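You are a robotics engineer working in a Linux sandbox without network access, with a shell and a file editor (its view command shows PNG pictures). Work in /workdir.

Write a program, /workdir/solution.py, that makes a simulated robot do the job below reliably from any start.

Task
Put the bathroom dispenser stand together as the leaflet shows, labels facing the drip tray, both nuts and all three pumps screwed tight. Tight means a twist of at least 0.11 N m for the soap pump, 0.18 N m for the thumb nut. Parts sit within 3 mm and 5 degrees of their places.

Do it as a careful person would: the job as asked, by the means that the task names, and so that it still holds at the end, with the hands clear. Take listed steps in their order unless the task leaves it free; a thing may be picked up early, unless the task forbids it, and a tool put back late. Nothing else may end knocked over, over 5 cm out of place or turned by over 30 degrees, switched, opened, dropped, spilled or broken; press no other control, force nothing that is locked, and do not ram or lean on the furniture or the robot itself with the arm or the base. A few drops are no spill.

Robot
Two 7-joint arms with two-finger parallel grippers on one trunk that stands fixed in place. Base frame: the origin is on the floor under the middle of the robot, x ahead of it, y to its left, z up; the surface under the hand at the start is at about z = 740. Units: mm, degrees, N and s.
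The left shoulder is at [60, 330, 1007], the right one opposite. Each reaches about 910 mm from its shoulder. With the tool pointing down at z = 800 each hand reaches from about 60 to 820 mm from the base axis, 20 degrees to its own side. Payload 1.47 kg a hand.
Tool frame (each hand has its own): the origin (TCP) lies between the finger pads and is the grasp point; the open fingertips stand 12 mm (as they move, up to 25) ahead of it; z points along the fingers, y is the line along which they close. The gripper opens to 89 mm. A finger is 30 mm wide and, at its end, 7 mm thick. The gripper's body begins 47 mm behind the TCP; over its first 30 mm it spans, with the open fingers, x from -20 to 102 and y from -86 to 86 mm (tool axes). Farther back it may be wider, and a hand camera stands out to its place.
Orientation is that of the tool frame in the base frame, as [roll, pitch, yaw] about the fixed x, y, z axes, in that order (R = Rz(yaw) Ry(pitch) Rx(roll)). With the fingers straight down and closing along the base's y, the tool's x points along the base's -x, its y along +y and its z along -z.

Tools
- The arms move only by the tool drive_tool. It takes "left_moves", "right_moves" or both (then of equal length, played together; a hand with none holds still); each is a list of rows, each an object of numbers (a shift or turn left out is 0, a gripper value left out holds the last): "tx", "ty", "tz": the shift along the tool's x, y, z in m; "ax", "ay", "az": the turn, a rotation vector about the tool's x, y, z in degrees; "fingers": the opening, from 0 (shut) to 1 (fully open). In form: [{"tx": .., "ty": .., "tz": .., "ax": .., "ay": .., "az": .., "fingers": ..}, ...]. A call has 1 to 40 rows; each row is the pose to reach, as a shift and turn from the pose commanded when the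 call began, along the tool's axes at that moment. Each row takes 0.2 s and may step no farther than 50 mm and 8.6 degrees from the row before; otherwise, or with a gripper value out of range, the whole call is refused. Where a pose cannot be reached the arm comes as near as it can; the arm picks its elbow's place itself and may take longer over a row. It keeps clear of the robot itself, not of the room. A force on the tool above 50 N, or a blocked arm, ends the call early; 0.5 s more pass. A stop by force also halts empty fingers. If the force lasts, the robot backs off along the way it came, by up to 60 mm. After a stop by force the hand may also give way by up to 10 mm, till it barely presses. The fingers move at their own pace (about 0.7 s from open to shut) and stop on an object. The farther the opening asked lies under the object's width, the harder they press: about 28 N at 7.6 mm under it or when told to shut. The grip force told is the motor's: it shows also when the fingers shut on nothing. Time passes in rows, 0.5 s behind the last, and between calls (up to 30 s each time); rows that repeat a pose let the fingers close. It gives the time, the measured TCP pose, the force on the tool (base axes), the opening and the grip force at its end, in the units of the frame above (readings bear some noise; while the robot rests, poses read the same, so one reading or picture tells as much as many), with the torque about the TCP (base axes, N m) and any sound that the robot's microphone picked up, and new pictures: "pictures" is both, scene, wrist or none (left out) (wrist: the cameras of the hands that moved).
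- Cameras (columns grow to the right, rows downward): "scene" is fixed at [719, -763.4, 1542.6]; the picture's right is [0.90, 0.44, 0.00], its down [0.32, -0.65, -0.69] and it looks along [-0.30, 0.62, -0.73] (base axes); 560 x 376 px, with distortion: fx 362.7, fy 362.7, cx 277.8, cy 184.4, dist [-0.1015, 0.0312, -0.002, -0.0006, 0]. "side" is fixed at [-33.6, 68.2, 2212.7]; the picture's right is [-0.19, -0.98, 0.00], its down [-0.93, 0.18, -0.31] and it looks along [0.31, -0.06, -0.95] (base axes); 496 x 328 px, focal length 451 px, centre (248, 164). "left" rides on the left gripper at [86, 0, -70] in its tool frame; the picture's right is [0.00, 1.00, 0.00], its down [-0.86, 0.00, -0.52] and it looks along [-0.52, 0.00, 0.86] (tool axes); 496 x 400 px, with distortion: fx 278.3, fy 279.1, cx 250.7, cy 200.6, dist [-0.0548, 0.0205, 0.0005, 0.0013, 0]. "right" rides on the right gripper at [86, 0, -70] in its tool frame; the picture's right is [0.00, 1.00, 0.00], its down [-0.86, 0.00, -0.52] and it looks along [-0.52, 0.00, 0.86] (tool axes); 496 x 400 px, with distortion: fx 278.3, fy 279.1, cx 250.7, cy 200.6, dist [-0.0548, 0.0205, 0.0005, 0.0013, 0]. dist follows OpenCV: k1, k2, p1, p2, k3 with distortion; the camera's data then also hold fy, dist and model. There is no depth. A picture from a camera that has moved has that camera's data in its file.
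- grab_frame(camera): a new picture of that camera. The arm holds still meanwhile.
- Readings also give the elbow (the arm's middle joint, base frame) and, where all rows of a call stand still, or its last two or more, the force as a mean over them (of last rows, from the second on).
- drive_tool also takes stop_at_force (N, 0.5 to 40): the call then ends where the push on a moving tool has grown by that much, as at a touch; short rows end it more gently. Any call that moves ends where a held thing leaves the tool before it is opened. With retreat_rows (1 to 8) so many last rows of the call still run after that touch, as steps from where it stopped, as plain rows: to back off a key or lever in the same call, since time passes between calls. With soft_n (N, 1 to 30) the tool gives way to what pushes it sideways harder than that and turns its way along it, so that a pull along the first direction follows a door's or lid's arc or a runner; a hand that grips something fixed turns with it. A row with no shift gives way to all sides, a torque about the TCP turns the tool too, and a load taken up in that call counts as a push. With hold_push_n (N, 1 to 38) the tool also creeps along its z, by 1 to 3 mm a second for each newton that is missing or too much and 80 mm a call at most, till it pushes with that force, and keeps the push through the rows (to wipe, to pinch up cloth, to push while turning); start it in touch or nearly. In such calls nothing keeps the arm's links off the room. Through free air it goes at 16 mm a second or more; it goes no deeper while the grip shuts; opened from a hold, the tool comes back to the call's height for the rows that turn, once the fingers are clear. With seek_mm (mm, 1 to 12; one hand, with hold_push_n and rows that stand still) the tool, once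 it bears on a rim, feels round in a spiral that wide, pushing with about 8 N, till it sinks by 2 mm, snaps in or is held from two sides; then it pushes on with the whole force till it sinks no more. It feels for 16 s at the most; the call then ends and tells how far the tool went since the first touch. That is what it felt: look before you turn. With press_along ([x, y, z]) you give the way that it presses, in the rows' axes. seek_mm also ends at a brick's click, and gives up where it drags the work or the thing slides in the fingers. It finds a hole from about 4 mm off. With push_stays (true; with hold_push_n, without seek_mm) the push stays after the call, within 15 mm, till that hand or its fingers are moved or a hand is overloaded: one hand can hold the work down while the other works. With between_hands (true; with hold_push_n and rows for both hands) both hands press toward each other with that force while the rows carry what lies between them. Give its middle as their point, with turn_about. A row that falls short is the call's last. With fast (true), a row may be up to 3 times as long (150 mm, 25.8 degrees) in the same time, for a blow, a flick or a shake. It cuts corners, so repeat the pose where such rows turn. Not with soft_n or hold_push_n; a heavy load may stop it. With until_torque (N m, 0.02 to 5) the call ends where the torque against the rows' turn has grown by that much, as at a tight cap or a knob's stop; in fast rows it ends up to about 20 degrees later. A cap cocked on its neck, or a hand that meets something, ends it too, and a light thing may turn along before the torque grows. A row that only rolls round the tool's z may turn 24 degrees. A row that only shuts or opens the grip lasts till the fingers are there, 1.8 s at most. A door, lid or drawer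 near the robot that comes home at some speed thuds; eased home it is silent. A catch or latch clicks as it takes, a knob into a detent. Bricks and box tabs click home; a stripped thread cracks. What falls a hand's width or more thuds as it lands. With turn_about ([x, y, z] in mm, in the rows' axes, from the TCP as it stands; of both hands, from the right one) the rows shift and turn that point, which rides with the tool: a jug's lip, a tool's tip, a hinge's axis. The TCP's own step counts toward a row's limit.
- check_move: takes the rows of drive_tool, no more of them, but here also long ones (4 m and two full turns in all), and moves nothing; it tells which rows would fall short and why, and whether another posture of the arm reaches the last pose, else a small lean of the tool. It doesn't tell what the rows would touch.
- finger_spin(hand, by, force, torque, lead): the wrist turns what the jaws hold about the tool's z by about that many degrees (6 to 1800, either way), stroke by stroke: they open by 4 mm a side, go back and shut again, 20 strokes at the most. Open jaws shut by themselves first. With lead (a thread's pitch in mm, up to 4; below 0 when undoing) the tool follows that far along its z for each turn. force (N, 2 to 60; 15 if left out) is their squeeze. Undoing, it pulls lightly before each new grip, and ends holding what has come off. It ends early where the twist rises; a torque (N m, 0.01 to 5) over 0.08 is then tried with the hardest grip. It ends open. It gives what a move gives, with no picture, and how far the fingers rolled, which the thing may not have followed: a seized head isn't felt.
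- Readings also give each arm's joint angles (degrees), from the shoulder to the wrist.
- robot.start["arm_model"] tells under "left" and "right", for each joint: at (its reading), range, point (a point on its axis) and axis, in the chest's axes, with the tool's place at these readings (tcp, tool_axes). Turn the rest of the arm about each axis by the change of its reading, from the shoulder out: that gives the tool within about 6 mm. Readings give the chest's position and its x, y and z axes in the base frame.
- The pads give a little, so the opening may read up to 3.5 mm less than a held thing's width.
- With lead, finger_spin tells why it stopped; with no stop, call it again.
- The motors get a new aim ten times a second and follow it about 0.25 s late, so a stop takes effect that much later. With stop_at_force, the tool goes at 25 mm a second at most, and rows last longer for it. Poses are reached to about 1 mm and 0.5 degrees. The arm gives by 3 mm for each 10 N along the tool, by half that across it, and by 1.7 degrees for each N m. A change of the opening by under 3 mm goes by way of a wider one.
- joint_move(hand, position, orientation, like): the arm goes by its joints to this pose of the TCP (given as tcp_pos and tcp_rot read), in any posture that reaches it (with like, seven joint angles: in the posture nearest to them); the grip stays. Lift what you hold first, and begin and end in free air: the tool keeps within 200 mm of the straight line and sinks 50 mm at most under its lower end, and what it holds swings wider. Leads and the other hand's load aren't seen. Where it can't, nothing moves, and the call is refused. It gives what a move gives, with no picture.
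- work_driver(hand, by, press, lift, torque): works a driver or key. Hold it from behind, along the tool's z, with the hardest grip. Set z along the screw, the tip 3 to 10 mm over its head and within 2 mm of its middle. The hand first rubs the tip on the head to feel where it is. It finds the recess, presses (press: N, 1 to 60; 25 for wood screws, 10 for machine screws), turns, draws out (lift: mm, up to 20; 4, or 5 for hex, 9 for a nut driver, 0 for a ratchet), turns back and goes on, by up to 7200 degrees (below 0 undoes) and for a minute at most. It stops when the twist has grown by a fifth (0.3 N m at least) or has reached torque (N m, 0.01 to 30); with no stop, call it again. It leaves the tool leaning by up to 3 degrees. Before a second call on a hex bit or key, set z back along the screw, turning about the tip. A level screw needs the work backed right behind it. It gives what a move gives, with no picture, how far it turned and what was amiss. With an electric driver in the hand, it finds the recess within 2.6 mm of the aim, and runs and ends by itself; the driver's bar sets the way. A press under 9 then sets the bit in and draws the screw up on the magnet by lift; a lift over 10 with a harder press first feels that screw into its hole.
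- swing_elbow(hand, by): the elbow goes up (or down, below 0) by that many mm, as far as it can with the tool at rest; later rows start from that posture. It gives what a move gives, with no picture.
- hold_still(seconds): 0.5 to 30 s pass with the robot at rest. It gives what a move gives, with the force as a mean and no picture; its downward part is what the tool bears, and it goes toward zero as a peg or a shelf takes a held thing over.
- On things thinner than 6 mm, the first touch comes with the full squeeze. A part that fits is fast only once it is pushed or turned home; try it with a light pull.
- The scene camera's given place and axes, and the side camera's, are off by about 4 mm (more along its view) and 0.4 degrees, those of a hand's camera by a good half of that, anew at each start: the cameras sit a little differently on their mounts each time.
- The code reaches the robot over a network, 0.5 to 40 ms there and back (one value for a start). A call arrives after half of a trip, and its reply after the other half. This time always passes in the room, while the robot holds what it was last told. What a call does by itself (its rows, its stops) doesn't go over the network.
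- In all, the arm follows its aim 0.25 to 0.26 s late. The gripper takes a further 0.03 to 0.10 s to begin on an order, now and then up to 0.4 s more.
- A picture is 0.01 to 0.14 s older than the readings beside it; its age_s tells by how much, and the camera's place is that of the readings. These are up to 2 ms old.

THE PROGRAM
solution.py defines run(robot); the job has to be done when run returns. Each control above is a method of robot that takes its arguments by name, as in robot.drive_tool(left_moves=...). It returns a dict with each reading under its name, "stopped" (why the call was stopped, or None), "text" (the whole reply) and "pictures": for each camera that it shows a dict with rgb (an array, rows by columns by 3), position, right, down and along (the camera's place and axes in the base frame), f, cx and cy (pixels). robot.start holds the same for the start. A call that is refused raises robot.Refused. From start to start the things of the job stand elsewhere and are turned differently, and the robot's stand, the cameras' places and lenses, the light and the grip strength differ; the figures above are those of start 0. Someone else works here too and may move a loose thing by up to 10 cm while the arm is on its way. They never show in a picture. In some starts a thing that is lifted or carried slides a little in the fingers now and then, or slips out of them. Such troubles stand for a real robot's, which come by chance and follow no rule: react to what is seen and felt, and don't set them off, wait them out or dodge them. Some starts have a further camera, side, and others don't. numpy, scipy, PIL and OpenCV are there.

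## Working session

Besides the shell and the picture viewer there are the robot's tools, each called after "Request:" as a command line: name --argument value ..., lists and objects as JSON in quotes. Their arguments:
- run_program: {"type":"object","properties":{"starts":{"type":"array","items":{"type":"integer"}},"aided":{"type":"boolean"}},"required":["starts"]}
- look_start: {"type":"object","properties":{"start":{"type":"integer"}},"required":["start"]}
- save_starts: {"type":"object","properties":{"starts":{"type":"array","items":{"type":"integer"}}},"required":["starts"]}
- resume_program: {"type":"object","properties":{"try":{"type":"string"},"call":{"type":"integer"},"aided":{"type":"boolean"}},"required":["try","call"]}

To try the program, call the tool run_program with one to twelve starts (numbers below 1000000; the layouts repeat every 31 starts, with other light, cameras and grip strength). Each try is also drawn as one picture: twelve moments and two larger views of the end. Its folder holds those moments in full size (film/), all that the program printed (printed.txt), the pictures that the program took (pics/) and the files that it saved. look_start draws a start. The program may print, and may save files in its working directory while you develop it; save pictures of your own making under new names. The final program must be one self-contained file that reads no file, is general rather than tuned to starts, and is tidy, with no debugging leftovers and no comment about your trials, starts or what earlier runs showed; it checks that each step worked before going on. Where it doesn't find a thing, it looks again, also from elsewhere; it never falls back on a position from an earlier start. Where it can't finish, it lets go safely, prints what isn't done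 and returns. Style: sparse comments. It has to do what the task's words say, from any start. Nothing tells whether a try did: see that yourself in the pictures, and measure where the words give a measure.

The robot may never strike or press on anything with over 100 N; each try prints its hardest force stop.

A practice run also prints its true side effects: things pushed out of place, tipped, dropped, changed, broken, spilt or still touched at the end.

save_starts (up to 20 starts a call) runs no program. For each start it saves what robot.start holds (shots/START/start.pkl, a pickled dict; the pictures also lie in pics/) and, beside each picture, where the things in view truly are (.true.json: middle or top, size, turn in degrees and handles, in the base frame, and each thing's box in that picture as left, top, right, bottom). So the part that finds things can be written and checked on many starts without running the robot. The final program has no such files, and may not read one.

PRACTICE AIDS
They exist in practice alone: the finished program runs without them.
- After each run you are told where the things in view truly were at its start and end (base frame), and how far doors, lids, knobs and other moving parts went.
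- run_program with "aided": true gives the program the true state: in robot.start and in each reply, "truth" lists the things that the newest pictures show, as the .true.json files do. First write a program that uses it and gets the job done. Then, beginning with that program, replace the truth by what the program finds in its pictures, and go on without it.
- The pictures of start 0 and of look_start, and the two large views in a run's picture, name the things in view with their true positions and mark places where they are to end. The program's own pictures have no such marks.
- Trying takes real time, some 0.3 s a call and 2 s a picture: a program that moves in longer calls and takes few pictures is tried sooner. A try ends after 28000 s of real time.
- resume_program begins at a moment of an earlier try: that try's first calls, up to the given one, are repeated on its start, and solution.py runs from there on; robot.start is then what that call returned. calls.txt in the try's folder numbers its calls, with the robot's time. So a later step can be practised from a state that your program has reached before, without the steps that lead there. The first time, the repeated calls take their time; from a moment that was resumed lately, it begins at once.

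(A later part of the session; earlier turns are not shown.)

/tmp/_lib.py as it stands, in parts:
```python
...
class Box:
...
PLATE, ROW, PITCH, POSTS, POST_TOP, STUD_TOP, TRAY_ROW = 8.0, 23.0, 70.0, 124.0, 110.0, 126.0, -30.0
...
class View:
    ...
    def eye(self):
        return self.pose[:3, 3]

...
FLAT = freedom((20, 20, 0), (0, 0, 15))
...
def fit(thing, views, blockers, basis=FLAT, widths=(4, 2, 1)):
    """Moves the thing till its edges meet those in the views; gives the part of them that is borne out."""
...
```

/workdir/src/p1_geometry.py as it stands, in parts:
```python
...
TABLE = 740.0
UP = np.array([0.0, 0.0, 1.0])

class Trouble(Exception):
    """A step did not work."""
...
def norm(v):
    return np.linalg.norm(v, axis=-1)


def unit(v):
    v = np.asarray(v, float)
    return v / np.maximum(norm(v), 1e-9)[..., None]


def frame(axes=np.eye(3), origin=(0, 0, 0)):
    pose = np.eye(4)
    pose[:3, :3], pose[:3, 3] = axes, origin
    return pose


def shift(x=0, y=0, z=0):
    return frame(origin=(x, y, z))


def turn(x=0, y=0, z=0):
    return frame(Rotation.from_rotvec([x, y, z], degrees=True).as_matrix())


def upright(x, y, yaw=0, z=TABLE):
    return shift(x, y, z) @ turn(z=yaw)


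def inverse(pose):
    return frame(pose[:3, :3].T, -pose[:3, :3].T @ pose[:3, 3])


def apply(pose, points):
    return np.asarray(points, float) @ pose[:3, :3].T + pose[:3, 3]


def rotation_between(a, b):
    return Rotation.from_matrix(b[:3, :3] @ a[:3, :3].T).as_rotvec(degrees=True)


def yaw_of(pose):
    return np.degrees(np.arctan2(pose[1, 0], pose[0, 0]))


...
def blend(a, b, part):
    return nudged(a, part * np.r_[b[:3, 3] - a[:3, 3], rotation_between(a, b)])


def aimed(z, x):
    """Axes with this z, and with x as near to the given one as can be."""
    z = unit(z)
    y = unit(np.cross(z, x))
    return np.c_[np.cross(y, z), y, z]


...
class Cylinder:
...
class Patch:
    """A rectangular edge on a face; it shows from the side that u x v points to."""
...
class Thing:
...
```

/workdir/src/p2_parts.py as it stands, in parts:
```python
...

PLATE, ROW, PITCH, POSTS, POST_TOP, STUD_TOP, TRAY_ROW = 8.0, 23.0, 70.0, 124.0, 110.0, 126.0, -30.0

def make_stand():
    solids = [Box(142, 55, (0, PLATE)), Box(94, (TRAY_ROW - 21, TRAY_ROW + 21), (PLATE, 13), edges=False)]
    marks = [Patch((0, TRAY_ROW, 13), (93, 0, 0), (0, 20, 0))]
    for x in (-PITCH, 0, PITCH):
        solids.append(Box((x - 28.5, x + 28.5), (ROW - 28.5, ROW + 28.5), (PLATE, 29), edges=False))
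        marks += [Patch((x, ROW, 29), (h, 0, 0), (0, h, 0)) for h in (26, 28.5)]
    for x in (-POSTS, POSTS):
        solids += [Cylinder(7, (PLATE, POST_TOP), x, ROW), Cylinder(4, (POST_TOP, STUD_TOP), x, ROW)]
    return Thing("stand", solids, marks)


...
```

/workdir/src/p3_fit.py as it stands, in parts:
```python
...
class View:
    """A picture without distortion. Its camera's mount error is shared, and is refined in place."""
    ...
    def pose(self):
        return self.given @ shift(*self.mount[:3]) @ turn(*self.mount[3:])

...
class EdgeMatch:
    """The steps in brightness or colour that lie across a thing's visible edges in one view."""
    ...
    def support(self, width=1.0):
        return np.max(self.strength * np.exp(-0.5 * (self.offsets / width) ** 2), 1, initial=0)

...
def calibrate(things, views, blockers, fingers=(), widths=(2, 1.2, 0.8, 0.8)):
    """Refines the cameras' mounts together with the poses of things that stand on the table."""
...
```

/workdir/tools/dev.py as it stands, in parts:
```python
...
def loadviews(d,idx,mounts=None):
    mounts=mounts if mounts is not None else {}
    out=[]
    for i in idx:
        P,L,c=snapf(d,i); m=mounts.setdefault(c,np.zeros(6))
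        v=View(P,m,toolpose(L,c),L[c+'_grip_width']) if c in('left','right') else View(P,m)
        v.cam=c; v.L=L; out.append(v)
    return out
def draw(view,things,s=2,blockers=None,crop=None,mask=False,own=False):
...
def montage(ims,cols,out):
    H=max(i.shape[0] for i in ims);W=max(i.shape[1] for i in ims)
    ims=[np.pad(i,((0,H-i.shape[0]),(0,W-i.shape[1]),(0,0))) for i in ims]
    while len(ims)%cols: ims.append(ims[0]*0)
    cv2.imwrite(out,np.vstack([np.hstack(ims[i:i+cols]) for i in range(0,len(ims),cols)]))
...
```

View /workdir/view/a.png

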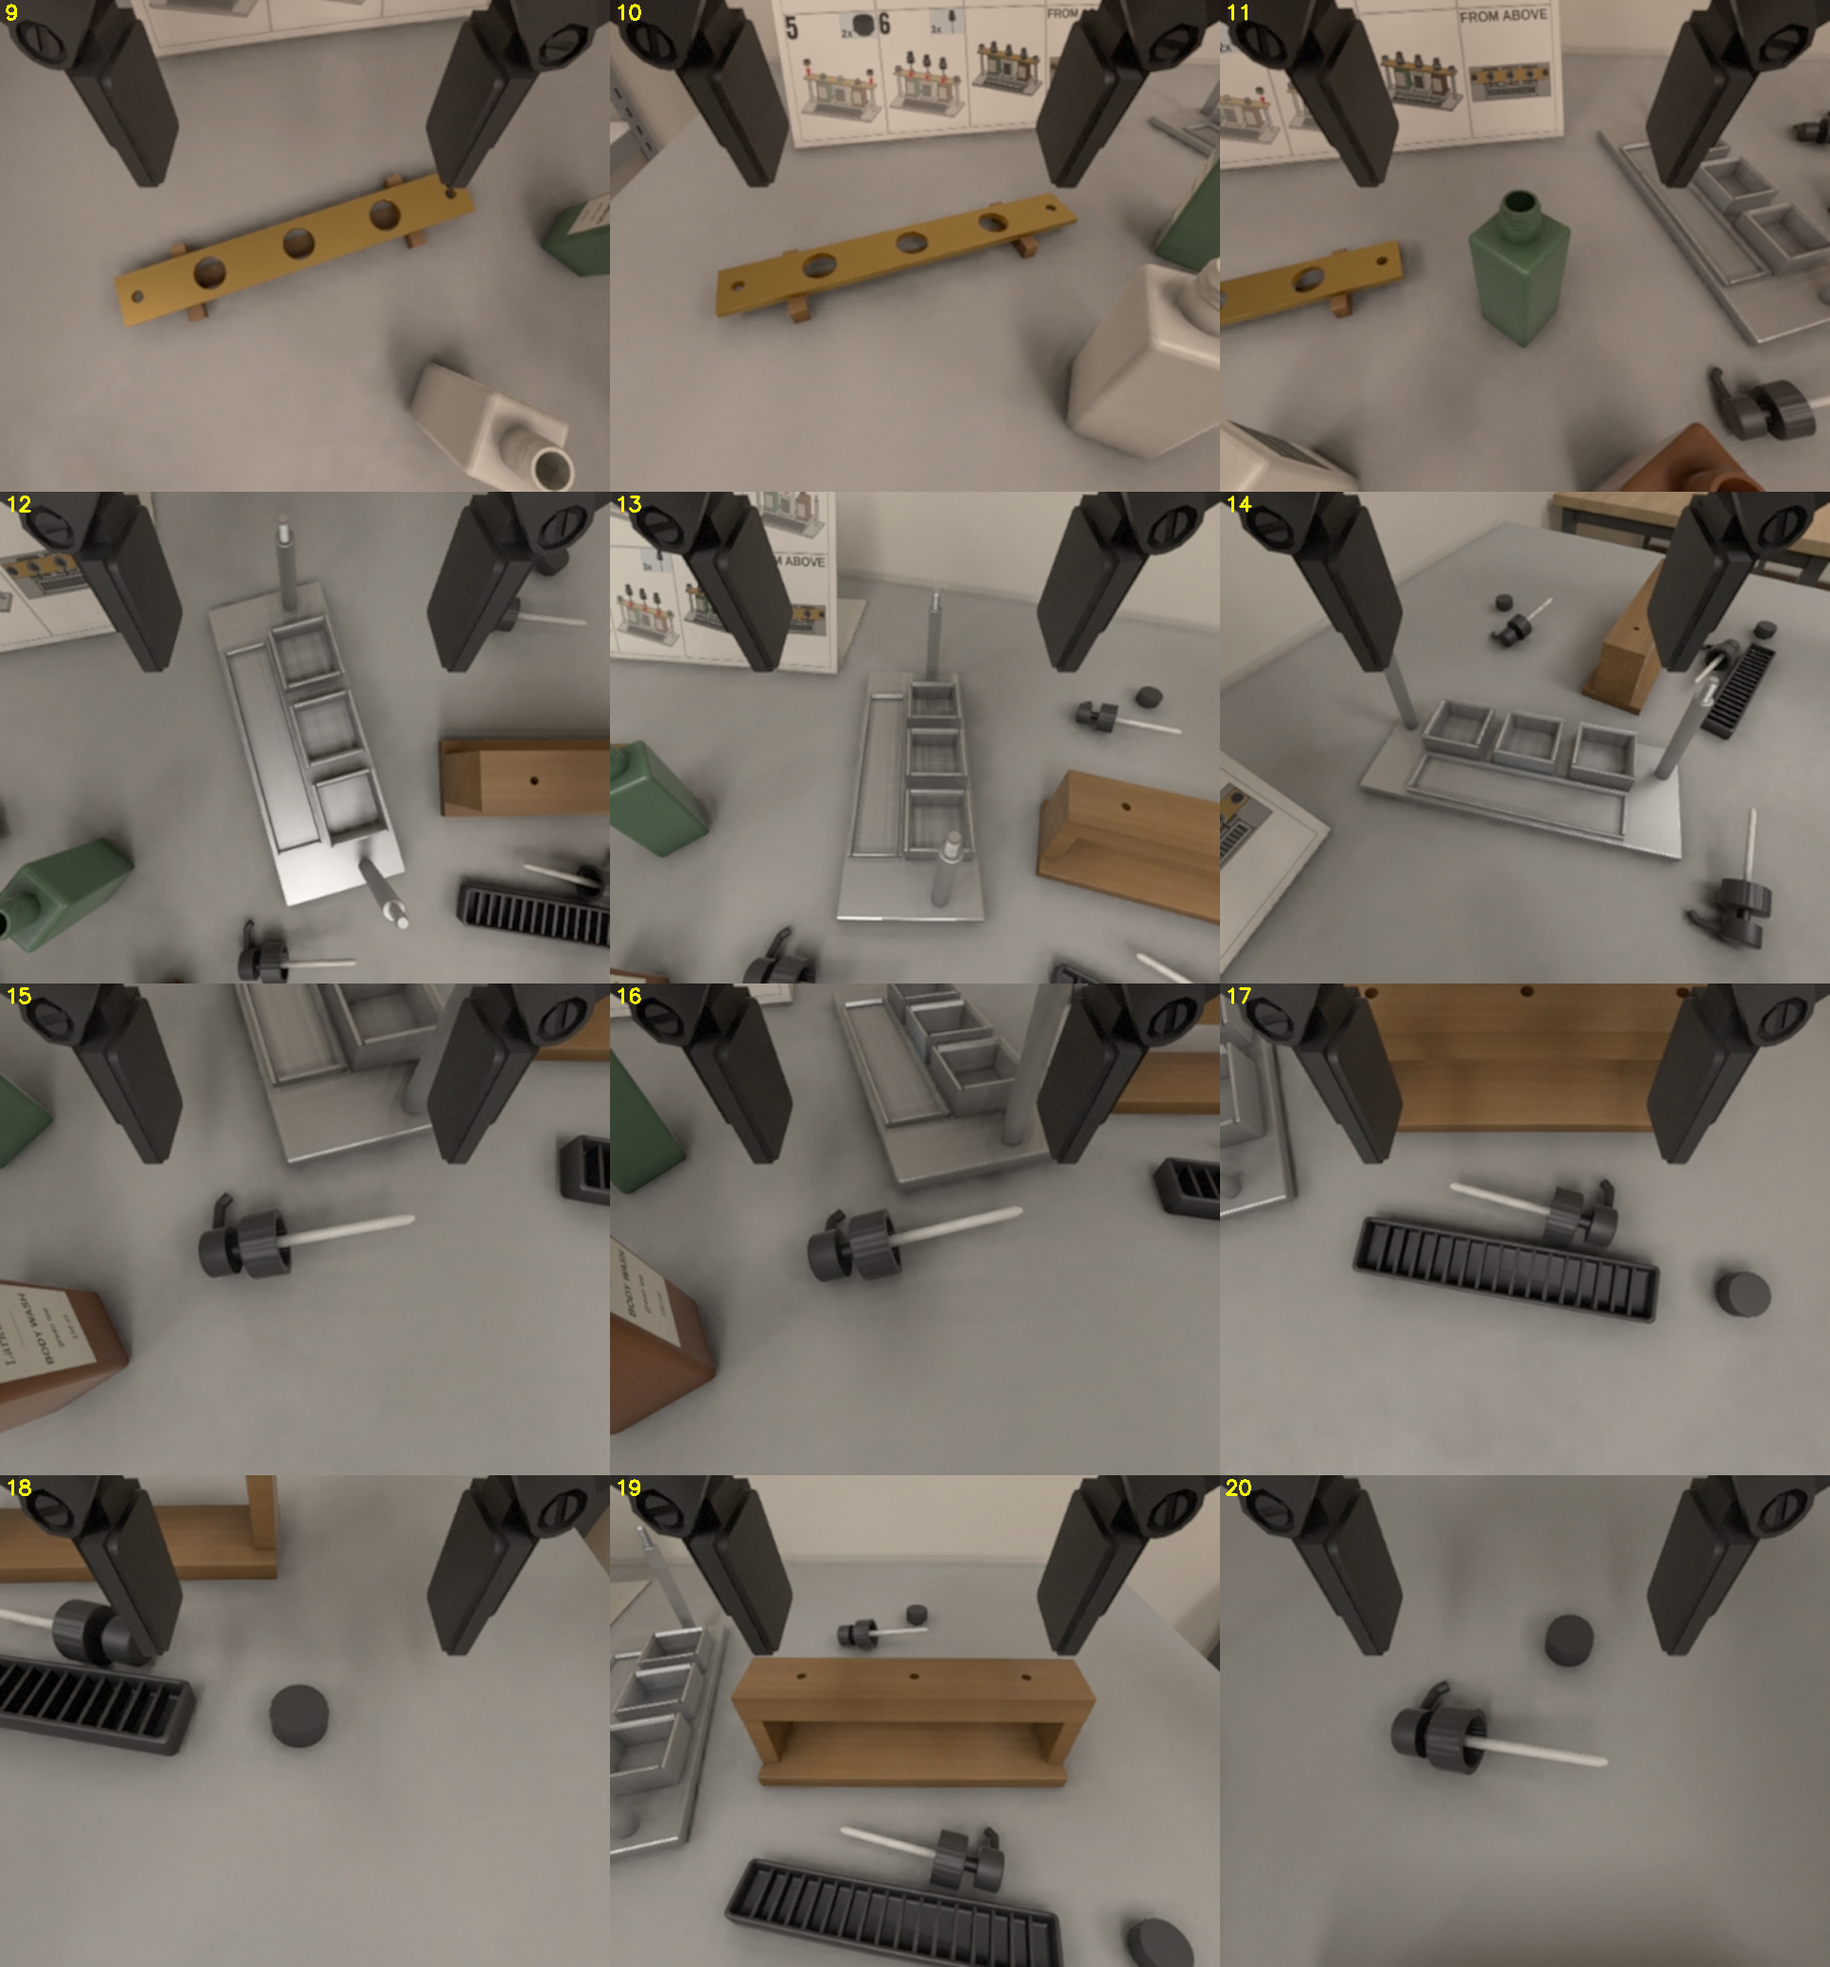

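```bash
cd /workdir; cat > tools/opt.py <<'E'
def score(thing,views,blockers,w=0.8):
    s=np.concatenate([EdgeMatch(thing,v,blockers,2).support(w) for v in views]); return s.sum()/(len(s)+5)
def optimise(make,params,pose,views,blockers=(),basis=FLAT,rounds=3,steps=(-2,-1,-.5,.5,1,2),poses=None,only=None):
    P=dict(params)
    for r in range(rounds):
        t=make(**P); t.pose=pose; fit(t,views,blockers,basis,widths=(2,1,.8)); pose=t.pose
        best=score(t,views,blockers)
        for k in (only or P):
            v0=P[k]
            for d in steps:
                Q=dict(P); Q[k]=v0+d/(1+r*.5); t=make(**Q); t.pose=pose; s=score(t,views,blockers)
                if s>best: best,P=s,Q
        print(r,round(best,3),{k:round(v,2) for k,v in P.items()},pose[:3,3],round(yaw_of(pose),2))
    t=make(**P); t.pose=pose
    return t,P
E
cat > /tmp/t1.py <<'E'
exec(open('/workdir/tools/dev.py').read()); exec(open('/workdir/tools/opt.py').read())
M={'right':np.array([1.5,-0.15,-0.72,0.41,0.14,-0.03])}
V=loadviews('runs/006_start0',range(10),M)+loadviews('runs/004_start0',[12,13,14,15,16],M)
def mk(L,W,H,ROW,PITCH,POSTS,PR,PT,SR,ST,TR,TL,TW,TZ,SI,SO,SZ):
    solids = [Box(L, W, (0, H)), Box(TL+1, (TR - TW-1, TR + TW+1), (H, TZ), edges=False)]
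    marks = [Patch((0, TR, TZ), (TL, 0, 0), (0, TW, 0))]
    for x in (-PITCH, 0, PITCH):
        solids.append(Box((x - SO, x + SO), (ROW - SO, ROW + SO), (H, SZ), edges=False))
        marks += [Patch((x, ROW, SZ), (h, 0, 0), (0, h, 0)) for h in (SI, SO)]
    for x in (-POSTS, POSTS):
        solids += [Cylinder(PR, (H, PT), x, ROW), Cylinder(SR, (PT, ST), x, ROW)]
    return Thing("stand", solids, marks)
P=dict(L=142,W=55,H=8,ROW=23,PITCH=70,POSTS=124,PR=7,PT=110,SR=4,ST=126,TR=-30,TL=93,TW=20,TZ=13,SI=26,SO=28.5,SZ=29)
t=mk(**P); t.pose=upright(571.06,-115.57,-164.17)
t0=time.time()
for i in range(2):
    calibrate([t],V,[t]); print(M, time.time()-t0)
    t,P=optimise(mk,P,t.pose,V,rounds=2)
montage([draw(V[i],[t],3,crop=(t.middle,450,400)) for i in (0,3,6,12)],2,'view/a.png')
E
python3 /tmp/t1.py
```

```text
{'right': array([ 1.35, -0.81, -0.  ,  0.36,  0.18,  0.06])} 1.3395297527313232
0 0.553 {'L': 141.5, 'W': 55, 'H': 8, 'ROW': 22.5, 'PITCH': 70.5, 'POSTS': 125.0, 'PR': 6.5, 'PT': 108.0, 'SR': 3.5, 'ST': 125.0, 'TR': -30, 'TL': 94.0, 'TW': 19.5, 'TZ': 13.5, 'SI': 26, 'SO': 26.5, 'SZ': 28.5} [ 571.41 -115.64  740.  ] -164.25
1 0.575 {'L': 141.5, 'W': 55, 'H': 8.33, 'ROW': 22.17, 'PITCH': 70.17, 'POSTS': 125.33, 'PR': 6.5, 'PT': 107.33, 'SR': 3.17, 'ST': 125.33, 'TR': -30, 'TL': 94.0, 'TW': 19.5, 'TZ': 13.17, 'SI': 26, 'SO': 26.17, 'SZ': 28.17} [ 571.06 -115.58  740.  ] -164.33
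{'right': array([ 1.21, -1.81, -0.56,  0.13,  0.22,  0.04])} 60.399863719940186
0 0.588 {'L': 141.5, 'W': 55, 'H': 8.83, 'ROW': 22.17, 'PITCH': 69.17, 'POSTS': 125.33, 'PR': 6.5, 'PT': 107.33, 'SR': 3.17, 'ST': 125.33, 'TR': -30, 'TL': 93.0, 'TW': 19.5, 'TZ': 14.17, 'SI': 25.5, 'SO': 25.67, 'SZ': 27.67} [ 570.91 -115.82  740.  ] -164.3
1 0.596 {'L': 141.5, 'W': 55, 'H': 8.5, 'ROW': 22.17, 'PITCH': 69.5, 'POSTS': 125.33, 'PR': 6.5, 'PT': 107.33, 'SR': 3.5, 'ST': 124.67, 'TR': -30.33, 'TL': 92.33, 'TW': 19.5, 'TZ': 13.83, 'SI': 25.5, 'SO': 25.33, 'SZ': 27.33} [ 570.75 -115.98  740.  ] -164.32
```

View /workdir/view/a.png

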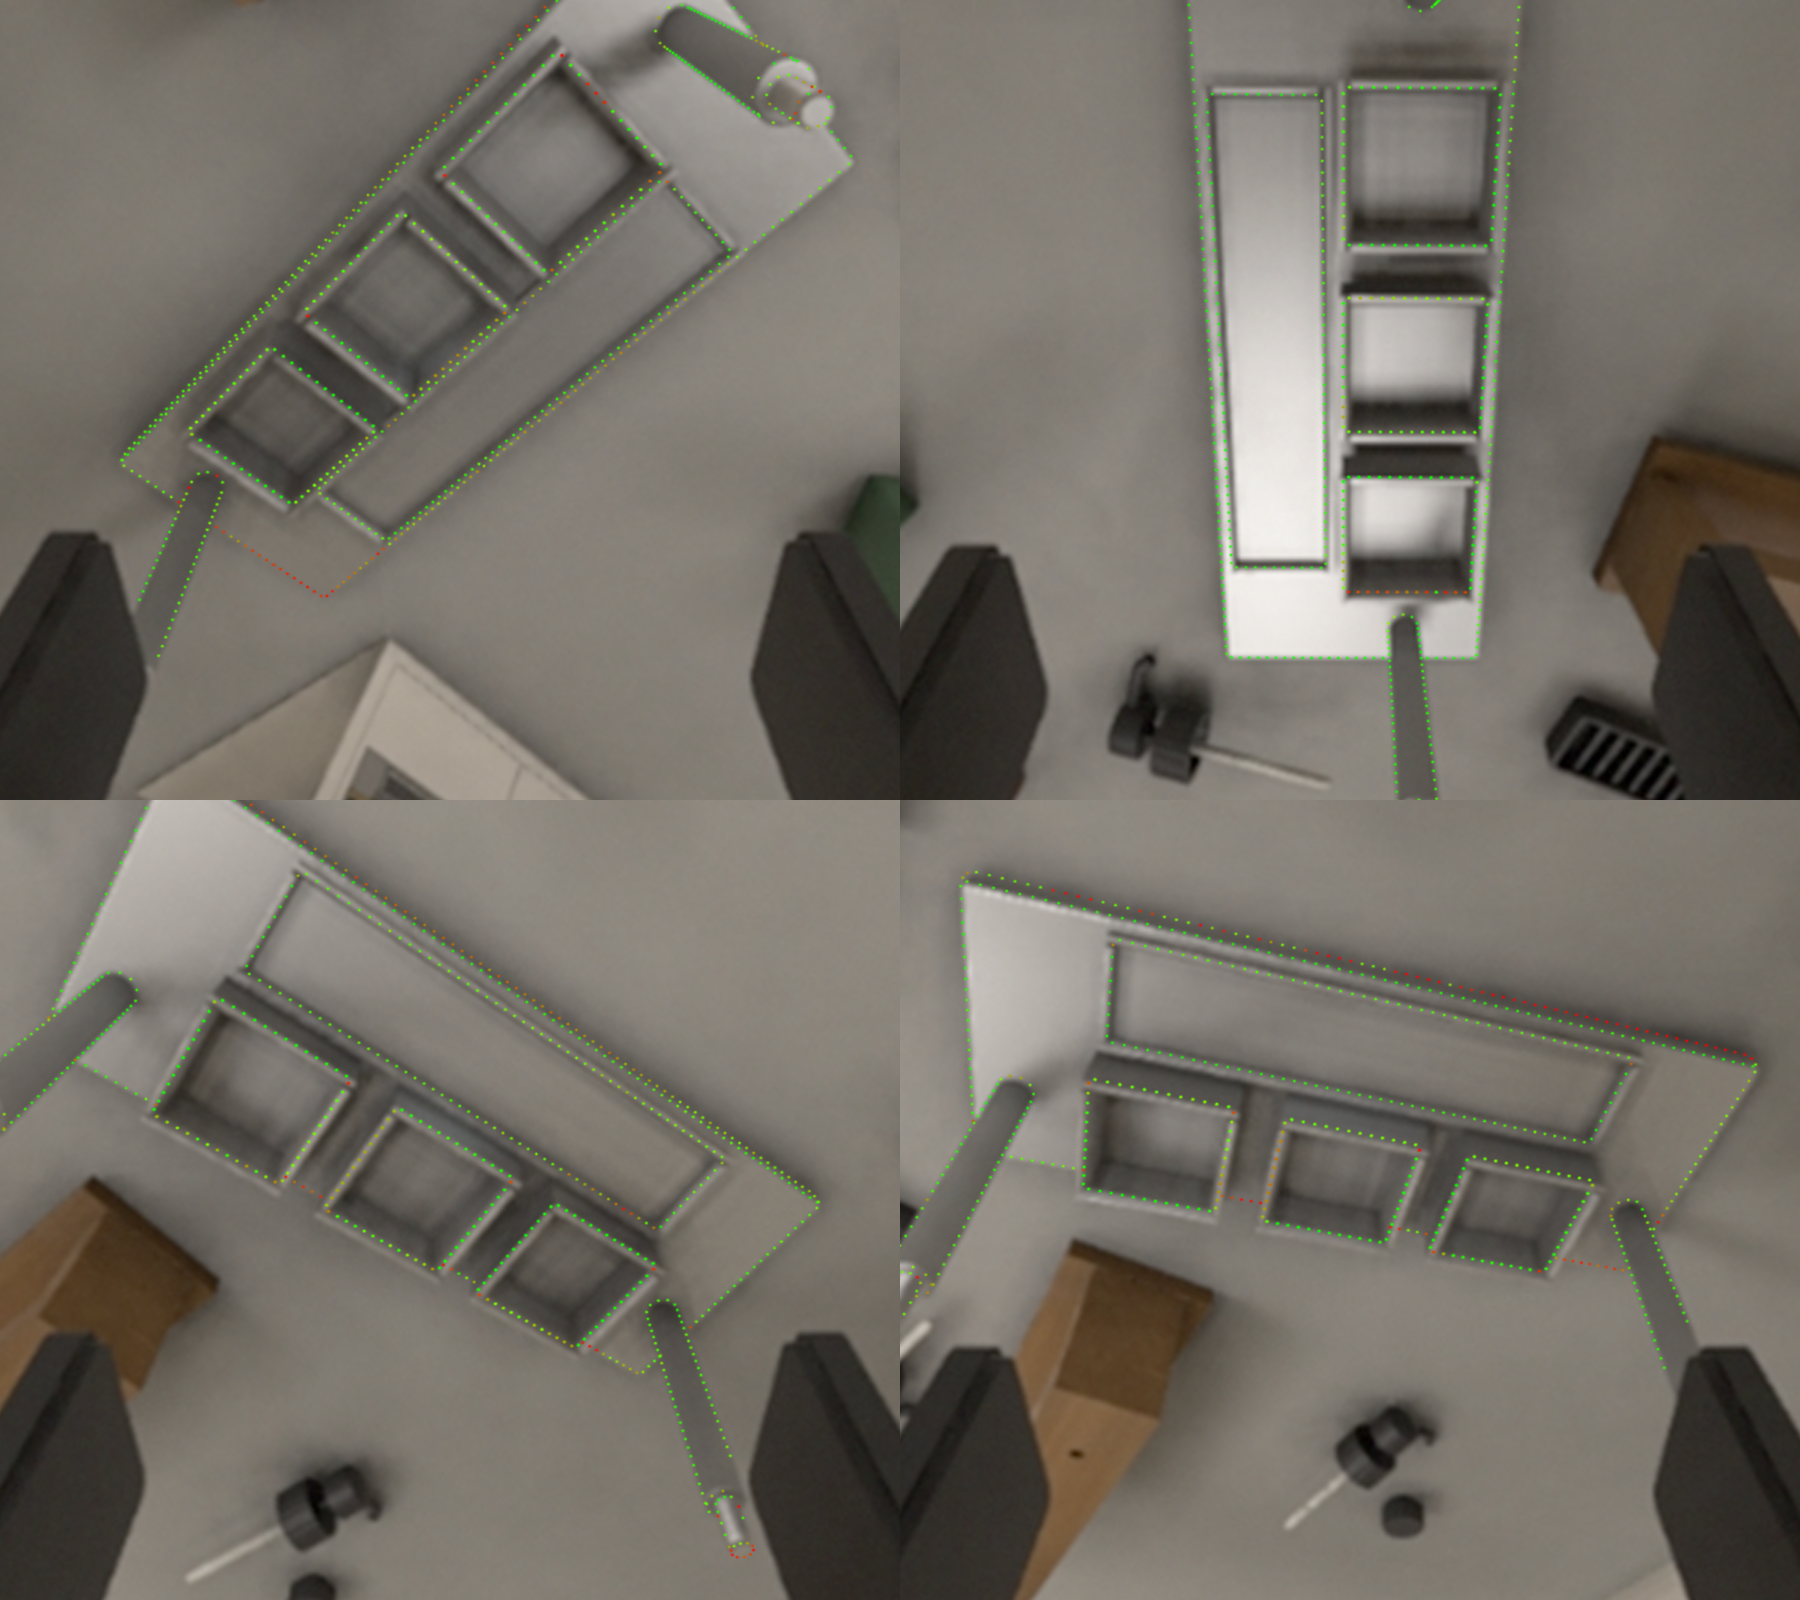

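```bash
cd /workdir; cat > src/p4_arm.py <<'E'


# ---------------------------------------------------------------- arms

def about(axis, point, angles):
    """Poses that turn about a line, one for each angle."""
    poses = np.tile(np.eye(4), (len(angles), 1, 1))
    poses[:, :3, :3] = Rotation.from_rotvec(np.outer(angles, axis), degrees=True).as_matrix()
    poses[:, :3, 3] = point - poses[:, :3, :3] @ point
    return poses


def signed_angle(a, b, axis):
    return np.degrees(np.arctan2(np.sum(np.cross(a, b) * axis, -1), np.sum(a * b, -1)))


class Chain:
    """An arm's kinematics. Its postures keep the elbow up, in the plane of shoulder and wrist."""

    def __init__(self, model, chest):
        self.limits = np.array(model["range"], float)
        self.axes, self.points = unit(model["axis"]) @ chest[:3, :3].T, apply(chest, model["point"])
        self.tool = chest @ frame(aimed(model["tool_axes"][2], model["tool_axes"][0]), model["tcp"])
        links = self.links(-np.array([model["at"]]))[0]
        self.axes = np.einsum("kij,kj->ki", links[:, :3, :3], self.axes)
        self.points = np.einsum("kij,kj->ki", links[:, :3, :3], self.points) + links[:, :3, 3]
        self.tool, self.shoulder = links[6] @ self.tool, self.points[1]

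    def links(self, joints):
        steps = [about(*joint) for joint in zip(self.axes, self.points, np.transpose(joints))]
        return np.stack(list(itertools.accumulate(steps, np.matmul)), 1)

    def forward(self, joints):
        return self.links(joints)[:, 6] @ self.tool

    def reaching(self, wrist):
        """Azimuth, upper arm's rise and forearm's rise that bring the wrist here, and the reach left over."""
        upper, fore = (d[0] + 1j * d[2] for d in (self.points[3] - self.shoulder, self.points[5] - self.points[3]))
        d = wrist - self.shoulder
        span = norm(d[..., :2]) + 1j * d[..., 2]
        cosine = (abs(upper) ** 2 + abs(span) ** 2 - abs(fore) ** 2) / (2 * abs(upper) * abs(span))
        elbow = abs(upper) * np.exp(1j * (np.angle(span) + np.arccos(np.clip(cosine, -1, 1))))
        spare = abs(upper) + abs(fore) - abs(span)
        return np.arctan2(d[..., 1], d[..., 0]), np.angle(elbow / upper), np.angle((span - elbow) / fore), spare

    def solve(self, poses, near=None, spare=12):
        """Joint angles for each pose; NaN where it is out of reach."""
        def wrist(moves):
            point = moves[..., :3, :3] @ self.points[5] + moves[..., :3, 3]
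            azimuth, upper, fore, left = self.reaching(point)
            rise = fore + np.arctan2(self.axes[4, 2], self.axes[4, 0])
            forearm = np.stack([np.cos(rise) * np.cos(azimuth), np.cos(rise) * np.sin(azimuth), np.sin(rise)], -1)
            return azimuth, upper, fore, left, forearm, moves[..., :3, :3] @ self.axes[5]

        moves = np.reshape(poses, (-1, 4, 4)) @ inverse(self.tool)
        rolls = np.linspace(*self.limits[6] + [4, -4], 58)
        *_, forearm, hinge = wrist(moves[:, None] @ about(self.axes[6], self.points[6], -rolls))
        skew = np.sum(forearm * hinge, -1)
        rows, cols = np.nonzero(skew[:, :-1] * skew[:, 1:] < 0)
        result = np.full((len(moves), 7), np.nan)
        if not len(rows):
            return result
        roll = rolls[cols] + (rolls[1] - rolls[0]) * skew[rows, cols] / (skew[rows, cols] - skew[rows, cols + 1])
        azimuth, upper, fore, left, forearm, hinge = wrist(moves[rows] @ about(self.axes[6], self.points[6], -roll))
        level = np.c_[-np.sin(azimuth), np.cos(azimuth), 0 * azimuth] * self.axes[5, 1]
        ahead = moves[rows, :3, :3] @ self.axes[6]
        joints = np.c_[np.degrees(azimuth) * self.axes[0, 2], -np.degrees(upper) * self.axes[1, 1], 0 * roll,
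                       np.degrees(upper - fore) * self.axes[3, 1], signed_angle(level, hinge, forearm),
                       signed_angle(forearm * (self.axes[4] @ self.axes[6]), ahead, hinge), roll]
        joints[:, 3] = (joints[:, 3] + 90) % 360 - 90
        good = (left > spare) & np.all((joints > self.limits[:, 0] + 4) & (joints < self.limits[:, 1] - 4), 1)
        if near is None:
            cost = np.abs(joints[:, 4])
        else:
            cost = np.abs(joints - np.broadcast_to(near, result.shape)[rows]).max(1)
        order = np.argsort(-cost[good])
        result[rows[good][order]] = joints[good][order]
        return result


class Arm:
    def __init__(self, robot, state, side):
        self.robot, self.state, self.side = robot, state, side
        self.outward = 1 if side == "left" else -1
        chest = frame(np.transpose(state["chest axes"]), state["chest position"])
        self.chain = Chain(state["arm_model"][side], chest)
        self.mount, self.aim = np.zeros(6), self.pose

    def reading(self, name):
        return np.array(self.state[f"{self.side}_{name}"], float)

    @property
    def pose(self):
        return frame(Rotation.from_euler("xyz", self.reading("tcp_rot"), degrees=True).as_matrix(),
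                     self.reading("tcp_pos"))

    @property
    def joints(self):
        return self.reading("joint angles")

    @property
    def opening(self):
        return float(self.reading("grip_width"))

    def call(self, name, **arguments):
        try:
            reply = getattr(self.robot, name)(**arguments)
        except self.robot.Refused as refusal:
            raise Trouble(f"the {self.side} arm refused {name}: {refusal}") from refusal
        self.state.update(reply)
        return reply

    def look(self):
        picture = self.call("grab_frame", camera=self.side)["pictures"][self.side]
        return View(picture, self.mount, self.pose, self.opening)

    def follow(self, poses, opening=None, **options):
        """Drives through the poses, a row each; gives the reason if it was stopped."""
        for first in range(0, len(poses), 40):
            rows = []
            for pose in poses[first:first + 40]:
                local = inverse(self.aim) @ pose
                values = np.r_[local[:3, 3] / 1000, rotation_between(np.eye(4), local)].tolist()
                rows.append(dict(zip(("tx", "ty", "tz", "ax", "ay", "az"), values)))
                if opening is not None:
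                    rows[-1]["fingers"] = float(np.clip(opening / OPEN, 0, 1))
            stopped = self.call("drive_tool", **{f"{self.side}_moves": rows}, **options)["stopped"]
            self.aim = self.pose if stopped or "hold_push_n" in options or "soft_n" in options else pose
            if stopped:
                return stopped
        return None

    def line(self, goal, step=30, opening=None, **options):
        far, angle = norm(goal[:3, 3] - self.aim[:3, 3]), norm(rotation_between(self.aim, goal))
        count = int(max(far / step, angle / min(8, step))) + 1
        return self.follow([blend(self.aim, goal, (i + 1) / count) for i in range(count)], opening, **options)

    def grip(self, opening):
        self.follow([self.aim], opening)
        return self.opening

    def jump(self, goal, joints):
        angles = Rotation.from_matrix(goal[:3, :3]).as_euler("xyz", degrees=True)
        stopped = self.call("joint_move", hand=self.side, position=goal[:3, 3].tolist(),
                            orientation=angles.tolist(), like=joints.tolist())["stopped"]
        self.aim = self.pose if stopped else goal
        return stopped
E
sed -i 's/^UP = np.array(\[0.0, 0.0, 1.0\])/OPEN = 89.0\nUP = np.array([0.0, 0.0, 1.0])/' src/p1_geometry.py
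cat > /tmp/t2.py <<'E'
exec(open('/workdir/tools/dev.py').read())
S=pickle.load(open('shots/29/start.pkl','rb'))
for side in ('left','right'):
    a=Arm(None,S,side); c=a.chain
    print(c.axes.round(3).tolist(), c.points.round(1).tolist(), c.tool.round(2).tolist())
    rng=np.random.default_rng(0)
    q=rng.uniform([-70,-30,0,30,-80,-20,-165],[70,70,0,140,80,130,165],(1000,7))
    T=c.forward(q); t0=time.time(); s=c.solve(T,near=q); print(time.time()-t0, np.isnan(s[:,0]).sum())
    ok=~np.isnan(s[:,0]); T2=c.forward(s[ok]); e=norm(T2[:,:3,3]-T[ok,:3,3]); print(np.percentile(e,[50,90,99,100]), np.percentile(np.abs(s-q)[ok].max(1),[50,90,99]))
    print(q[~ok][:8])
E
python3 /tmp/t2.py
```

```text
[[0.0, 0.0, -1.0], [-0.0, 1.0, 0.0], [0.0, 0.0, -1.0], [-0.0, 1.0, 0.0], [0.0, -0.0, -1.0], [-0.0, 1.0, 0.0], [-0.0, 0.0, -1.0]] [[59.8, 329.9, 1007.1], [59.8, 329.9, 1007.1], [59.7, 329.9, 1300.1], [112.3, 330.0, 1300.1], [34.8, 329.9, 1642.6], [34.8, 329.9, 1642.6], [-41.3, 329.8, 1739.6]] [[-1.0, 0.0, 0.0, -41.25], [-0.0, -1.0, -0.0, 329.8], [0.0, -0.0, 1.0, 1889.36], [0.0, 0.0, 0.0, 1.0]]
0.09052824974060059 151
[0.16 0.24 0.34 3.63] [ 0.02  0.08 89.65]
[[  19.17   -3.02    0.     31.82   50.12  116.91   35.19]
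 [  -6.95   49.63    0.     35.72  -15.27    9.78 -135.05]
 [   5.45   14.28    0.     34.46   37.12   72.16 -155.64]
 [  45.18   11.54    0.     31.1   -21.59   -8.21   50.36]
 [  -5.55   20.75    0.     40.2    12.6     9.59  101.69]
 [  14.4    35.51    0.     37.18   53.6    37.27  -57.57]
 [   5.8   -18.74    0.     30.03   39.1   107.78 -119.15]
 [ -14.45   -9.78    0.     40.43  -79.22   28.44  161.95]]
[[0.0, 0.0, 1.0], [-0.0, 1.0, 0.0], [-0.0, 0.0, 1.0], [-0.0, 1.0, -0.0], [0.0, 0.0, 1.0], [-0.0, 1.0, 0.0], [0.0, -0.0, 1.0]] [[60.0, -330.1, 1007.1], [60.0, -330.1, 1007.1], [60.0, -330.1, 1300.1], [112.5, -330.0, 1300.1], [35.0, -330.1, 1642.7], [35.0, -330.1, 1642.7], [-41.0, -330.1, 1739.6]] [[-1.0, 0.0, 0.0, -40.87], [-0.0, -1.0, -0.0, -330.09], [0.0, -0.0, 1.0, 1889.38], [0.0, 0.0, 0.0, 1.0]]
0.04028058052062988 151
[0.16 0.26 0.36 3.6 ] [ 0.02  0.08 89.55]
[[  19.17   -3.02    0.     31.82   50.12  116.91   35.19]
 [  -6.95   49.63    0.     35.72  -15.27    9.78 -135.05]
 [   5.45   14.28    0.     34.46   37.12   72.16 -155.64]
 [  45.18   11.54    0.     31.1   -21.59   -8.21   50.36]
 [  -5.55   20.75    0.     40.2    12.6     9.59  101.69]
 [  14.4    35.51    0.     37.18   53.6    37.27  -57.57]
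 [   5.8   -18.74    0.     30.03   39.1   107.78 -119.15]
 [ -14.45   -9.78    0.     40.43  -79.22   28.44  161.95]]
```

```bash
cd /workdir; sed -i 's/def solve(self, poses, near=None, spare=12)/def solve(self, poses, near=None, spare=6)/' src/p4_arm.py
python3 - <<'E'
import re
s=open('/workdir/src/p2_parts.py').read()
s=s.replace("8.0, 23.0, 70.0, 124.0, 110.0, 126.0, -30.0","8.0, 22.0, 70.0, 125.0, 107.0, 126.0, -30.0")
s=s.replace("(93, 0, 0), (0, 20, 0)","(92.5, 0, 0), (0, 19.5, 0)").replace("for h in (26, 28.5)]","for h in (25.5,)]").replace("Patch((x, ROW, 29)","Patch((x, ROW, 28)").replace("Cylinder(7,","Cylinder(6.5,").replace("Cylinder(4,","Cylinder(3.6,")
s=s.replace("(x - 28.5, x + 28.5), (ROW - 28.5, ROW + 28.5), (PLATE, 29)","(x - 27, x + 27), (ROW - 27, ROW + 27), (PLATE, 28)")
open('/workdir/src/p2_parts.py','w').write(s)
E
cat > src/x_lab.py <<'E'

import pickle
np.set_printoptions(suppress=True,linewidth=200,precision=1)
DOWN=frame(np.diag([-1.,1,-1]))
class LabArm(Arm):
    n=0; quiet=False
    def call(self,name,**k):
        o=Arm.call(self,name,**k); self.last=o; return o
    def rep(self,what,goal=None):
        if self.quiet: return
        p=self.pose; o=self.last
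        extra=[l for l in o['text'].split('\n') if not l.startswith(('time_s','left_','right_','chest','left joints','right joints'))]
        err='' if goal is None else f"err {p[:3,3]-goal[:3,3]} {rotation_between(goal,p)}"
        print(f"{self.state['time_s']:.1f} {self.side[0]} {what} {p[:3,3]} {err} q{self.joints.round().astype(int)} F{self.reading('ft_force')} T{self.state[self.side+'_torque']} w{self.opening} g{self.reading('gripper_force')} {o['stopped']}",*extra)
    def jm(self,goal):
        q=self.chain.solve(goal)[0]
        if np.isnan(q[0]): print('NO IK',goal[:3,3]); return False
        self.jump(goal,q); self.rep('jm',goal); return True
    def go(self,goal,**k):
        s=self.line(goal,**k); self.rep('go',goal); return s
    def by(self,x=0,y=0,z=0,**k): return self.go(shift(x,y,z)@self.aim,**k)
    def g(self,w): self.grip(w); self.rep('grip')
    def snap(self,cam=None):
        cam=cam or self.side
        P=self.call('grab_frame',camera=cam)['pictures'][cam]
        pickle.dump((P,{k:v for k,v in self.state.items() if k!='pictures'}),open(f'snap_{LabArm.n:03d}_{cam}.pkl','wb')); print('snap',LabArm.n,cam); LabArm.n+=1
        return View(P,self.mount,self.pose,self.opening) if cam==self.side else None
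    def view(self,target,dist,yaw,elev):
        T=turn(z=yaw)@turn(y=-(90-elev-31.1))@DOWN
        T[:3,3]=np.array(target)-T[:3,:3]@(dist*unit([-0.517,0,0.856])+[86,0,-70])
        if self.jm(T): return self.snap()
    def park(self): self.jm(shift(300,560*self.outward,1150)@turn(z=180+40*self.outward)@DOWN)
    def truth(self,name='',show=True):
        T=[t for t in self.state.get('truth',[]) if name in t['name']]
        if show:
            for t in T: print('   T',t['name'],t['centre'],t['yaw'],t['tilt'],t['foot_top_z'],{k:v for k,v in t.items() if k not in('name','centre','yaw','tilt','foot_top_z','size')})
        return T
def lab(robot):
    state=dict(robot.start)
    if 'arm_model' not in state: state['arm_model']=ARM_MODEL
    return LabArm(robot,state,'left'),LabArm(robot,state,'right')
E
python3 - <<'E'
import pickle
S=pickle.load(open('/workdir/shots/29/start.pkl','rb'))
open('/workdir/src/x_lab.py','a').write('ARM_MODEL='+repr(S['arm_model'])+'\n')
E
cat > src/e4.py <<'E'
def run(robot):
    L,R=lab(robot)
    L.g(0); R.g(0); L.park()
    stand=make_stand(); stand.pose=upright(480,-104,-85)@shift(0,1,0)
    V=[R.view([480,-104,780],330,yaw,75) for yaw in (90,180,270)]+[R.view([480,-104,780],260,180,90)]
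    V=[v for v in V if v]
    fit(stand,V,[]); calibrate([stand],V,[]); print('stand',stand.pose[:3,3],yaw_of(stand.pose),R.mount*10)
    R.view([404,-509,750],220,180,90); R.view([404,-509,750],220,100,65); R.view([404,-509,750],220,260,65)
    R.view([385,-297,755],200,180,90); R.view([385,-297,755],200,100,60); R.view([385,-297,755],200,260,60);R.view([385,-297,755],200,180,55)
    R.view([640,-440,780],300,180,90); R.view([640,-440,780],300,180,50); R.view([640,-440,780],300,260,60)
    # tray
    G=shift(0,0,32.4)@turn(z=180)@DOWN
    P=upright(404,-509,-75)@G
    R.g(55); R.jm(shift(z=100)@P); R.snap(); R.go(P,stop_at_force=10); R.g(0); R.by(z=150); R.snap()
    Q=stand.pose@shift(0,TRAY_ROW,PLATE)@G
    R.jm(shift(z=140)@Q); R.go(shift(z=20)@Q); R.snap(); R.go(shift(z=-3)@Q,step=3,stop_at_force=6); R.snap(); R.truth('tray')
    R.g(40); R.by(z=150); R.snap(); R.truth('tray')
    R.park()
    # green bottle
    L.g(0)
    for yaw,el in((180,90),(100,60),(260,60),(180,50)): L.view([395,117,810],240,yaw,el)
    for yaw,el in((180,90),(100,65),(260,65)): L.view([595,262,757],300,yaw,el)
    G=shift(0,0,80)@turn(z=180)@DOWN
    for name,P,x in (('shampoo',upright(395,117,-71),-70),('conditioner',upright(476,238,-136),0)):
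        L.g(70); L.jm(shift(z=110)@P@G); L.snap(); L.go(P@G); L.g(0); L.by(z=160); L.snap()
        Q=stand.pose@shift(x,ROW,PLATE)@G
        L.jm(shift(z=150)@Q); L.go(shift(z=30)@Q); L.snap(); L.go(shift(z=-3)@Q,step=3,stop_at_force=8); L.truth(name)
        L.g(56); L.by(z=130); L.snap(); L.truth(name)
    L.park()
    P=upright(369,-166,-7); G=shift(0,0,80)@turn(z=180)@DOWN
    R.g(70); R.jm(shift(z=110)@P@G); R.snap(); R.go(P@G); R.g(0); R.by(z=160); R.snap()
    Q=stand.pose@shift(70,ROW,PLATE)@G
    R.jm(shift(z=150)@Q); R.go(shift(z=30)@Q); R.snap(); R.go(shift(z=-3)@Q,step=3,stop_at_force=8); R.truth('body')
    R.g(56); R.by(z=130); R.snap(); R.truth()
    for yaw,el in((180,90),(180,40)): R.view(stand.pose[:3,3]+[0,0,100],260,yaw,el)
    R.park()
E
cat > tools/bx.sh <<'E'
#!/bin/bash
cd /workdir; cat src/p[0-9]*.py src/x_lab.py src/$1.py > solution.py; python3 -m py_compile solution.py
E
chmod +x tools/bx.sh; tools/bx.sh e4
```

```text
(no output)
```

Request:
run_program --starts '[29]' --aided true

```text
start 29: the program ran to its end; ended at 158 s after 108 calls; force stops 0; side effects: none; picture: runs/009_start29/film.png
truly, at the start (base frame, mm): dispenser stand middle [480.0, -104.0, 803.0], turned -85.0 degrees; shampoo bottle middle [395.0, 117.0, 798.0], turned -71.0 degrees; conditioner bottle middle [476.0, 238.0, 798.0], turned -136.0 degrees; body wash bottle middle [369.0, -166.0, 798.0], turned -7.0 degrees; lock bar middle [595.0, 262.0, 757.0], turned -86.0 degrees; drip tray middle [404.0, -509.0, 748.0], turned -75.0 degrees; soap pump middle [621.0, -19.0, 752.0], turned -8.0 degrees; soap pump middle [385.0, -297.0, 758.0], turned 133.0 degrees; soap pump middle [785.0, -349.0, 758.0], turned -75.0 degrees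; thumb nut middle [590.0, -85.0, 749.0], turned 93.0 degrees; thumb nut middle [309.0, -340.0, 749.0], turned 140.0 degrees
truly, at the end (base frame, mm): dispenser stand middle [480.0, -104.0, 803.0], turned -85.0 degrees; shampoo bottle middle [496.0, -32.0, 810.0], turned -85.0 degrees; conditioner bottle middle [501.0, -101.0, 810.0], turned -85.0 degrees; body wash bottle middle [509.0, -171.0, 810.0], turned -85.0 degrees; lock bar middle [595.0, 262.0, 757.0], turned -86.0 degrees; drip tray middle [449.0, -106.0, 760.0], turned -85.0 degrees; soap pump middle [621.0, -19.0, 752.0], turned -8.0 degrees; soap pump middle [385.0, -297.0, 758.0], turned 133.0 degrees; soap pump middle [785.0, -349.0, 758.0], turned -75.0 degrees; thumb nut middle [590.0, -85.0, 749.0], turned 93.0 degrees; thumb nut middle [309.0, -340.0, 749.0], turned 140.0 degrees
0.0, 0.05] w44.3 g27.6 None
snap 34 right
143.9 r jm [ 508.2 -171.9  978.1] err [ 0.3 -0.4  0.1] [-0.   0.   0.1] q[ 18   1   1 114   0  65 104] F[ 0.4 -0.5 -2.3] T[-0.01, -0.01, -0.03] w44.3 g27.3 None
145.5 r go [ 509.2 -172.7  858.6] err [ 1.3 -1.2  0.6] [ 0.  -0.1  0. ] q[ 18   9   2 125   0  46 104] F[ 0.8  0.2 -1.8] T[-0.05, 0.03, -0.01] w44.3 g27.9 None
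snap 35 right
148.5 r go [ 508.6 -171.7  832.5] err [ 0.7 -0.2  7.5] [-0.1 -0.   0. ] q[ 18  12   2 126  -1  42 105] F[ 0.2  0.1 -0.5] T[-0.05, 0.02, 0.01] w44.3 g27.9 stopped in row 12 (right hand): the force on the tool changed by as much as was asked; the commanded pose now lies on the row's line, as far along as the tool got stopped in row 12 (right hand): the force on the tool changed by as much as was asked; the commanded pose now lies on the row's line, as far along as the tool got
   T body wash bottle [509.0, -171.0, 811.0] -85.0 0 [752.0, 869.0] {}
149.9 r grip [ 508.  -172.8  832.4]  q[ 18  12   2 126  -1  42 105] F[-0.3  0.5 -0.2] T[-0.01, 0.0, -0.02] w56.4 g0.0 None
151.5 r go [ 508.2 -172.9  961.4] err [-0.4 -1.2 -1.1] [0. 0. 0.] q[ 18   1   2 116   0  62 104] F[-0.6 -0.6 -0.7] T[-0.01, 0.02, 0.01] w56.4 g0.0 None
snap 36 right
   T dispenser stand [480.0, -104.0, 803.0] -85.0 0 [740.0, 866.0] {}
   T shampoo bottle [496.0, -32.0, 810.0] -85.0 0 [752.0, 869.0] {}
   T conditioner bottle [501.0, -101.0, 810.0] -85.0 0 [752.0, 869.0] {}
   T body wash bottle [509.0, -171.0, 810.0] -85.0 0 [752.0, 869.0] {}
   T lock bar [595.0, 262.0, 757.0] -86.0 0 [754.0, 760.0] {}
   T drip tray [449.0, -106.0, 760.0] -85.0 0 [752.0, 768.0] {}
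   T soap pump [621.0, -19.0, 752.0] -8.0 90 [728.0, 777.0] {}
   T soap pump [385.0, -297.0, 758.0] 133.0 102 [726.0, 791.0] {}
   T soap pump [785.0, -349.0, 758.0] -75.0 102 [726.0, 791.0] {}
   T thumb nut [590.0, -85.0, 749.0] 93.0 0 [740.0, 758.0] {}
   T thumb nut [309.0, -340.0, 749.0] 140.0 0 [740.0, 758.0] {}
   T pump holder [648.0, -445.0, 779.0] -69.0 0 [740.0, 818.0] {}
153.3 r jm [ 441.9 -104.   996.1] err [-0.5 -0.2  0.5] [-0.1  0.  -0.2] q[ 34 -22   2 143 -30  37  57] F[ 0.3 -0.3  1. ] T[0.01, 0.02, 0.04] w56.4 g0.0 None
snap 37 right
155.6 r jm [ 574.5 -103.3  968.9] err [-0.4  0.5  0.3] [ 0.   0.  -0.2] q[20 35  1 66  6 96 21] F[ 0.2  0.5 -0.3] T[0.02, 0.0, 0.02] w56.4 g0.1 None
snap 38 right
158.4 r jm [ 300.7 -560.  1149.9] err [ 0.7  0.  -0.1] [ 0.1 -0.1  0.2] q[-42 -26  -1 111   0  94  -3] F[0.9 0.1 1.3] T[-0.01, 0.0, 0.01] w56.4 g0.1 None
```

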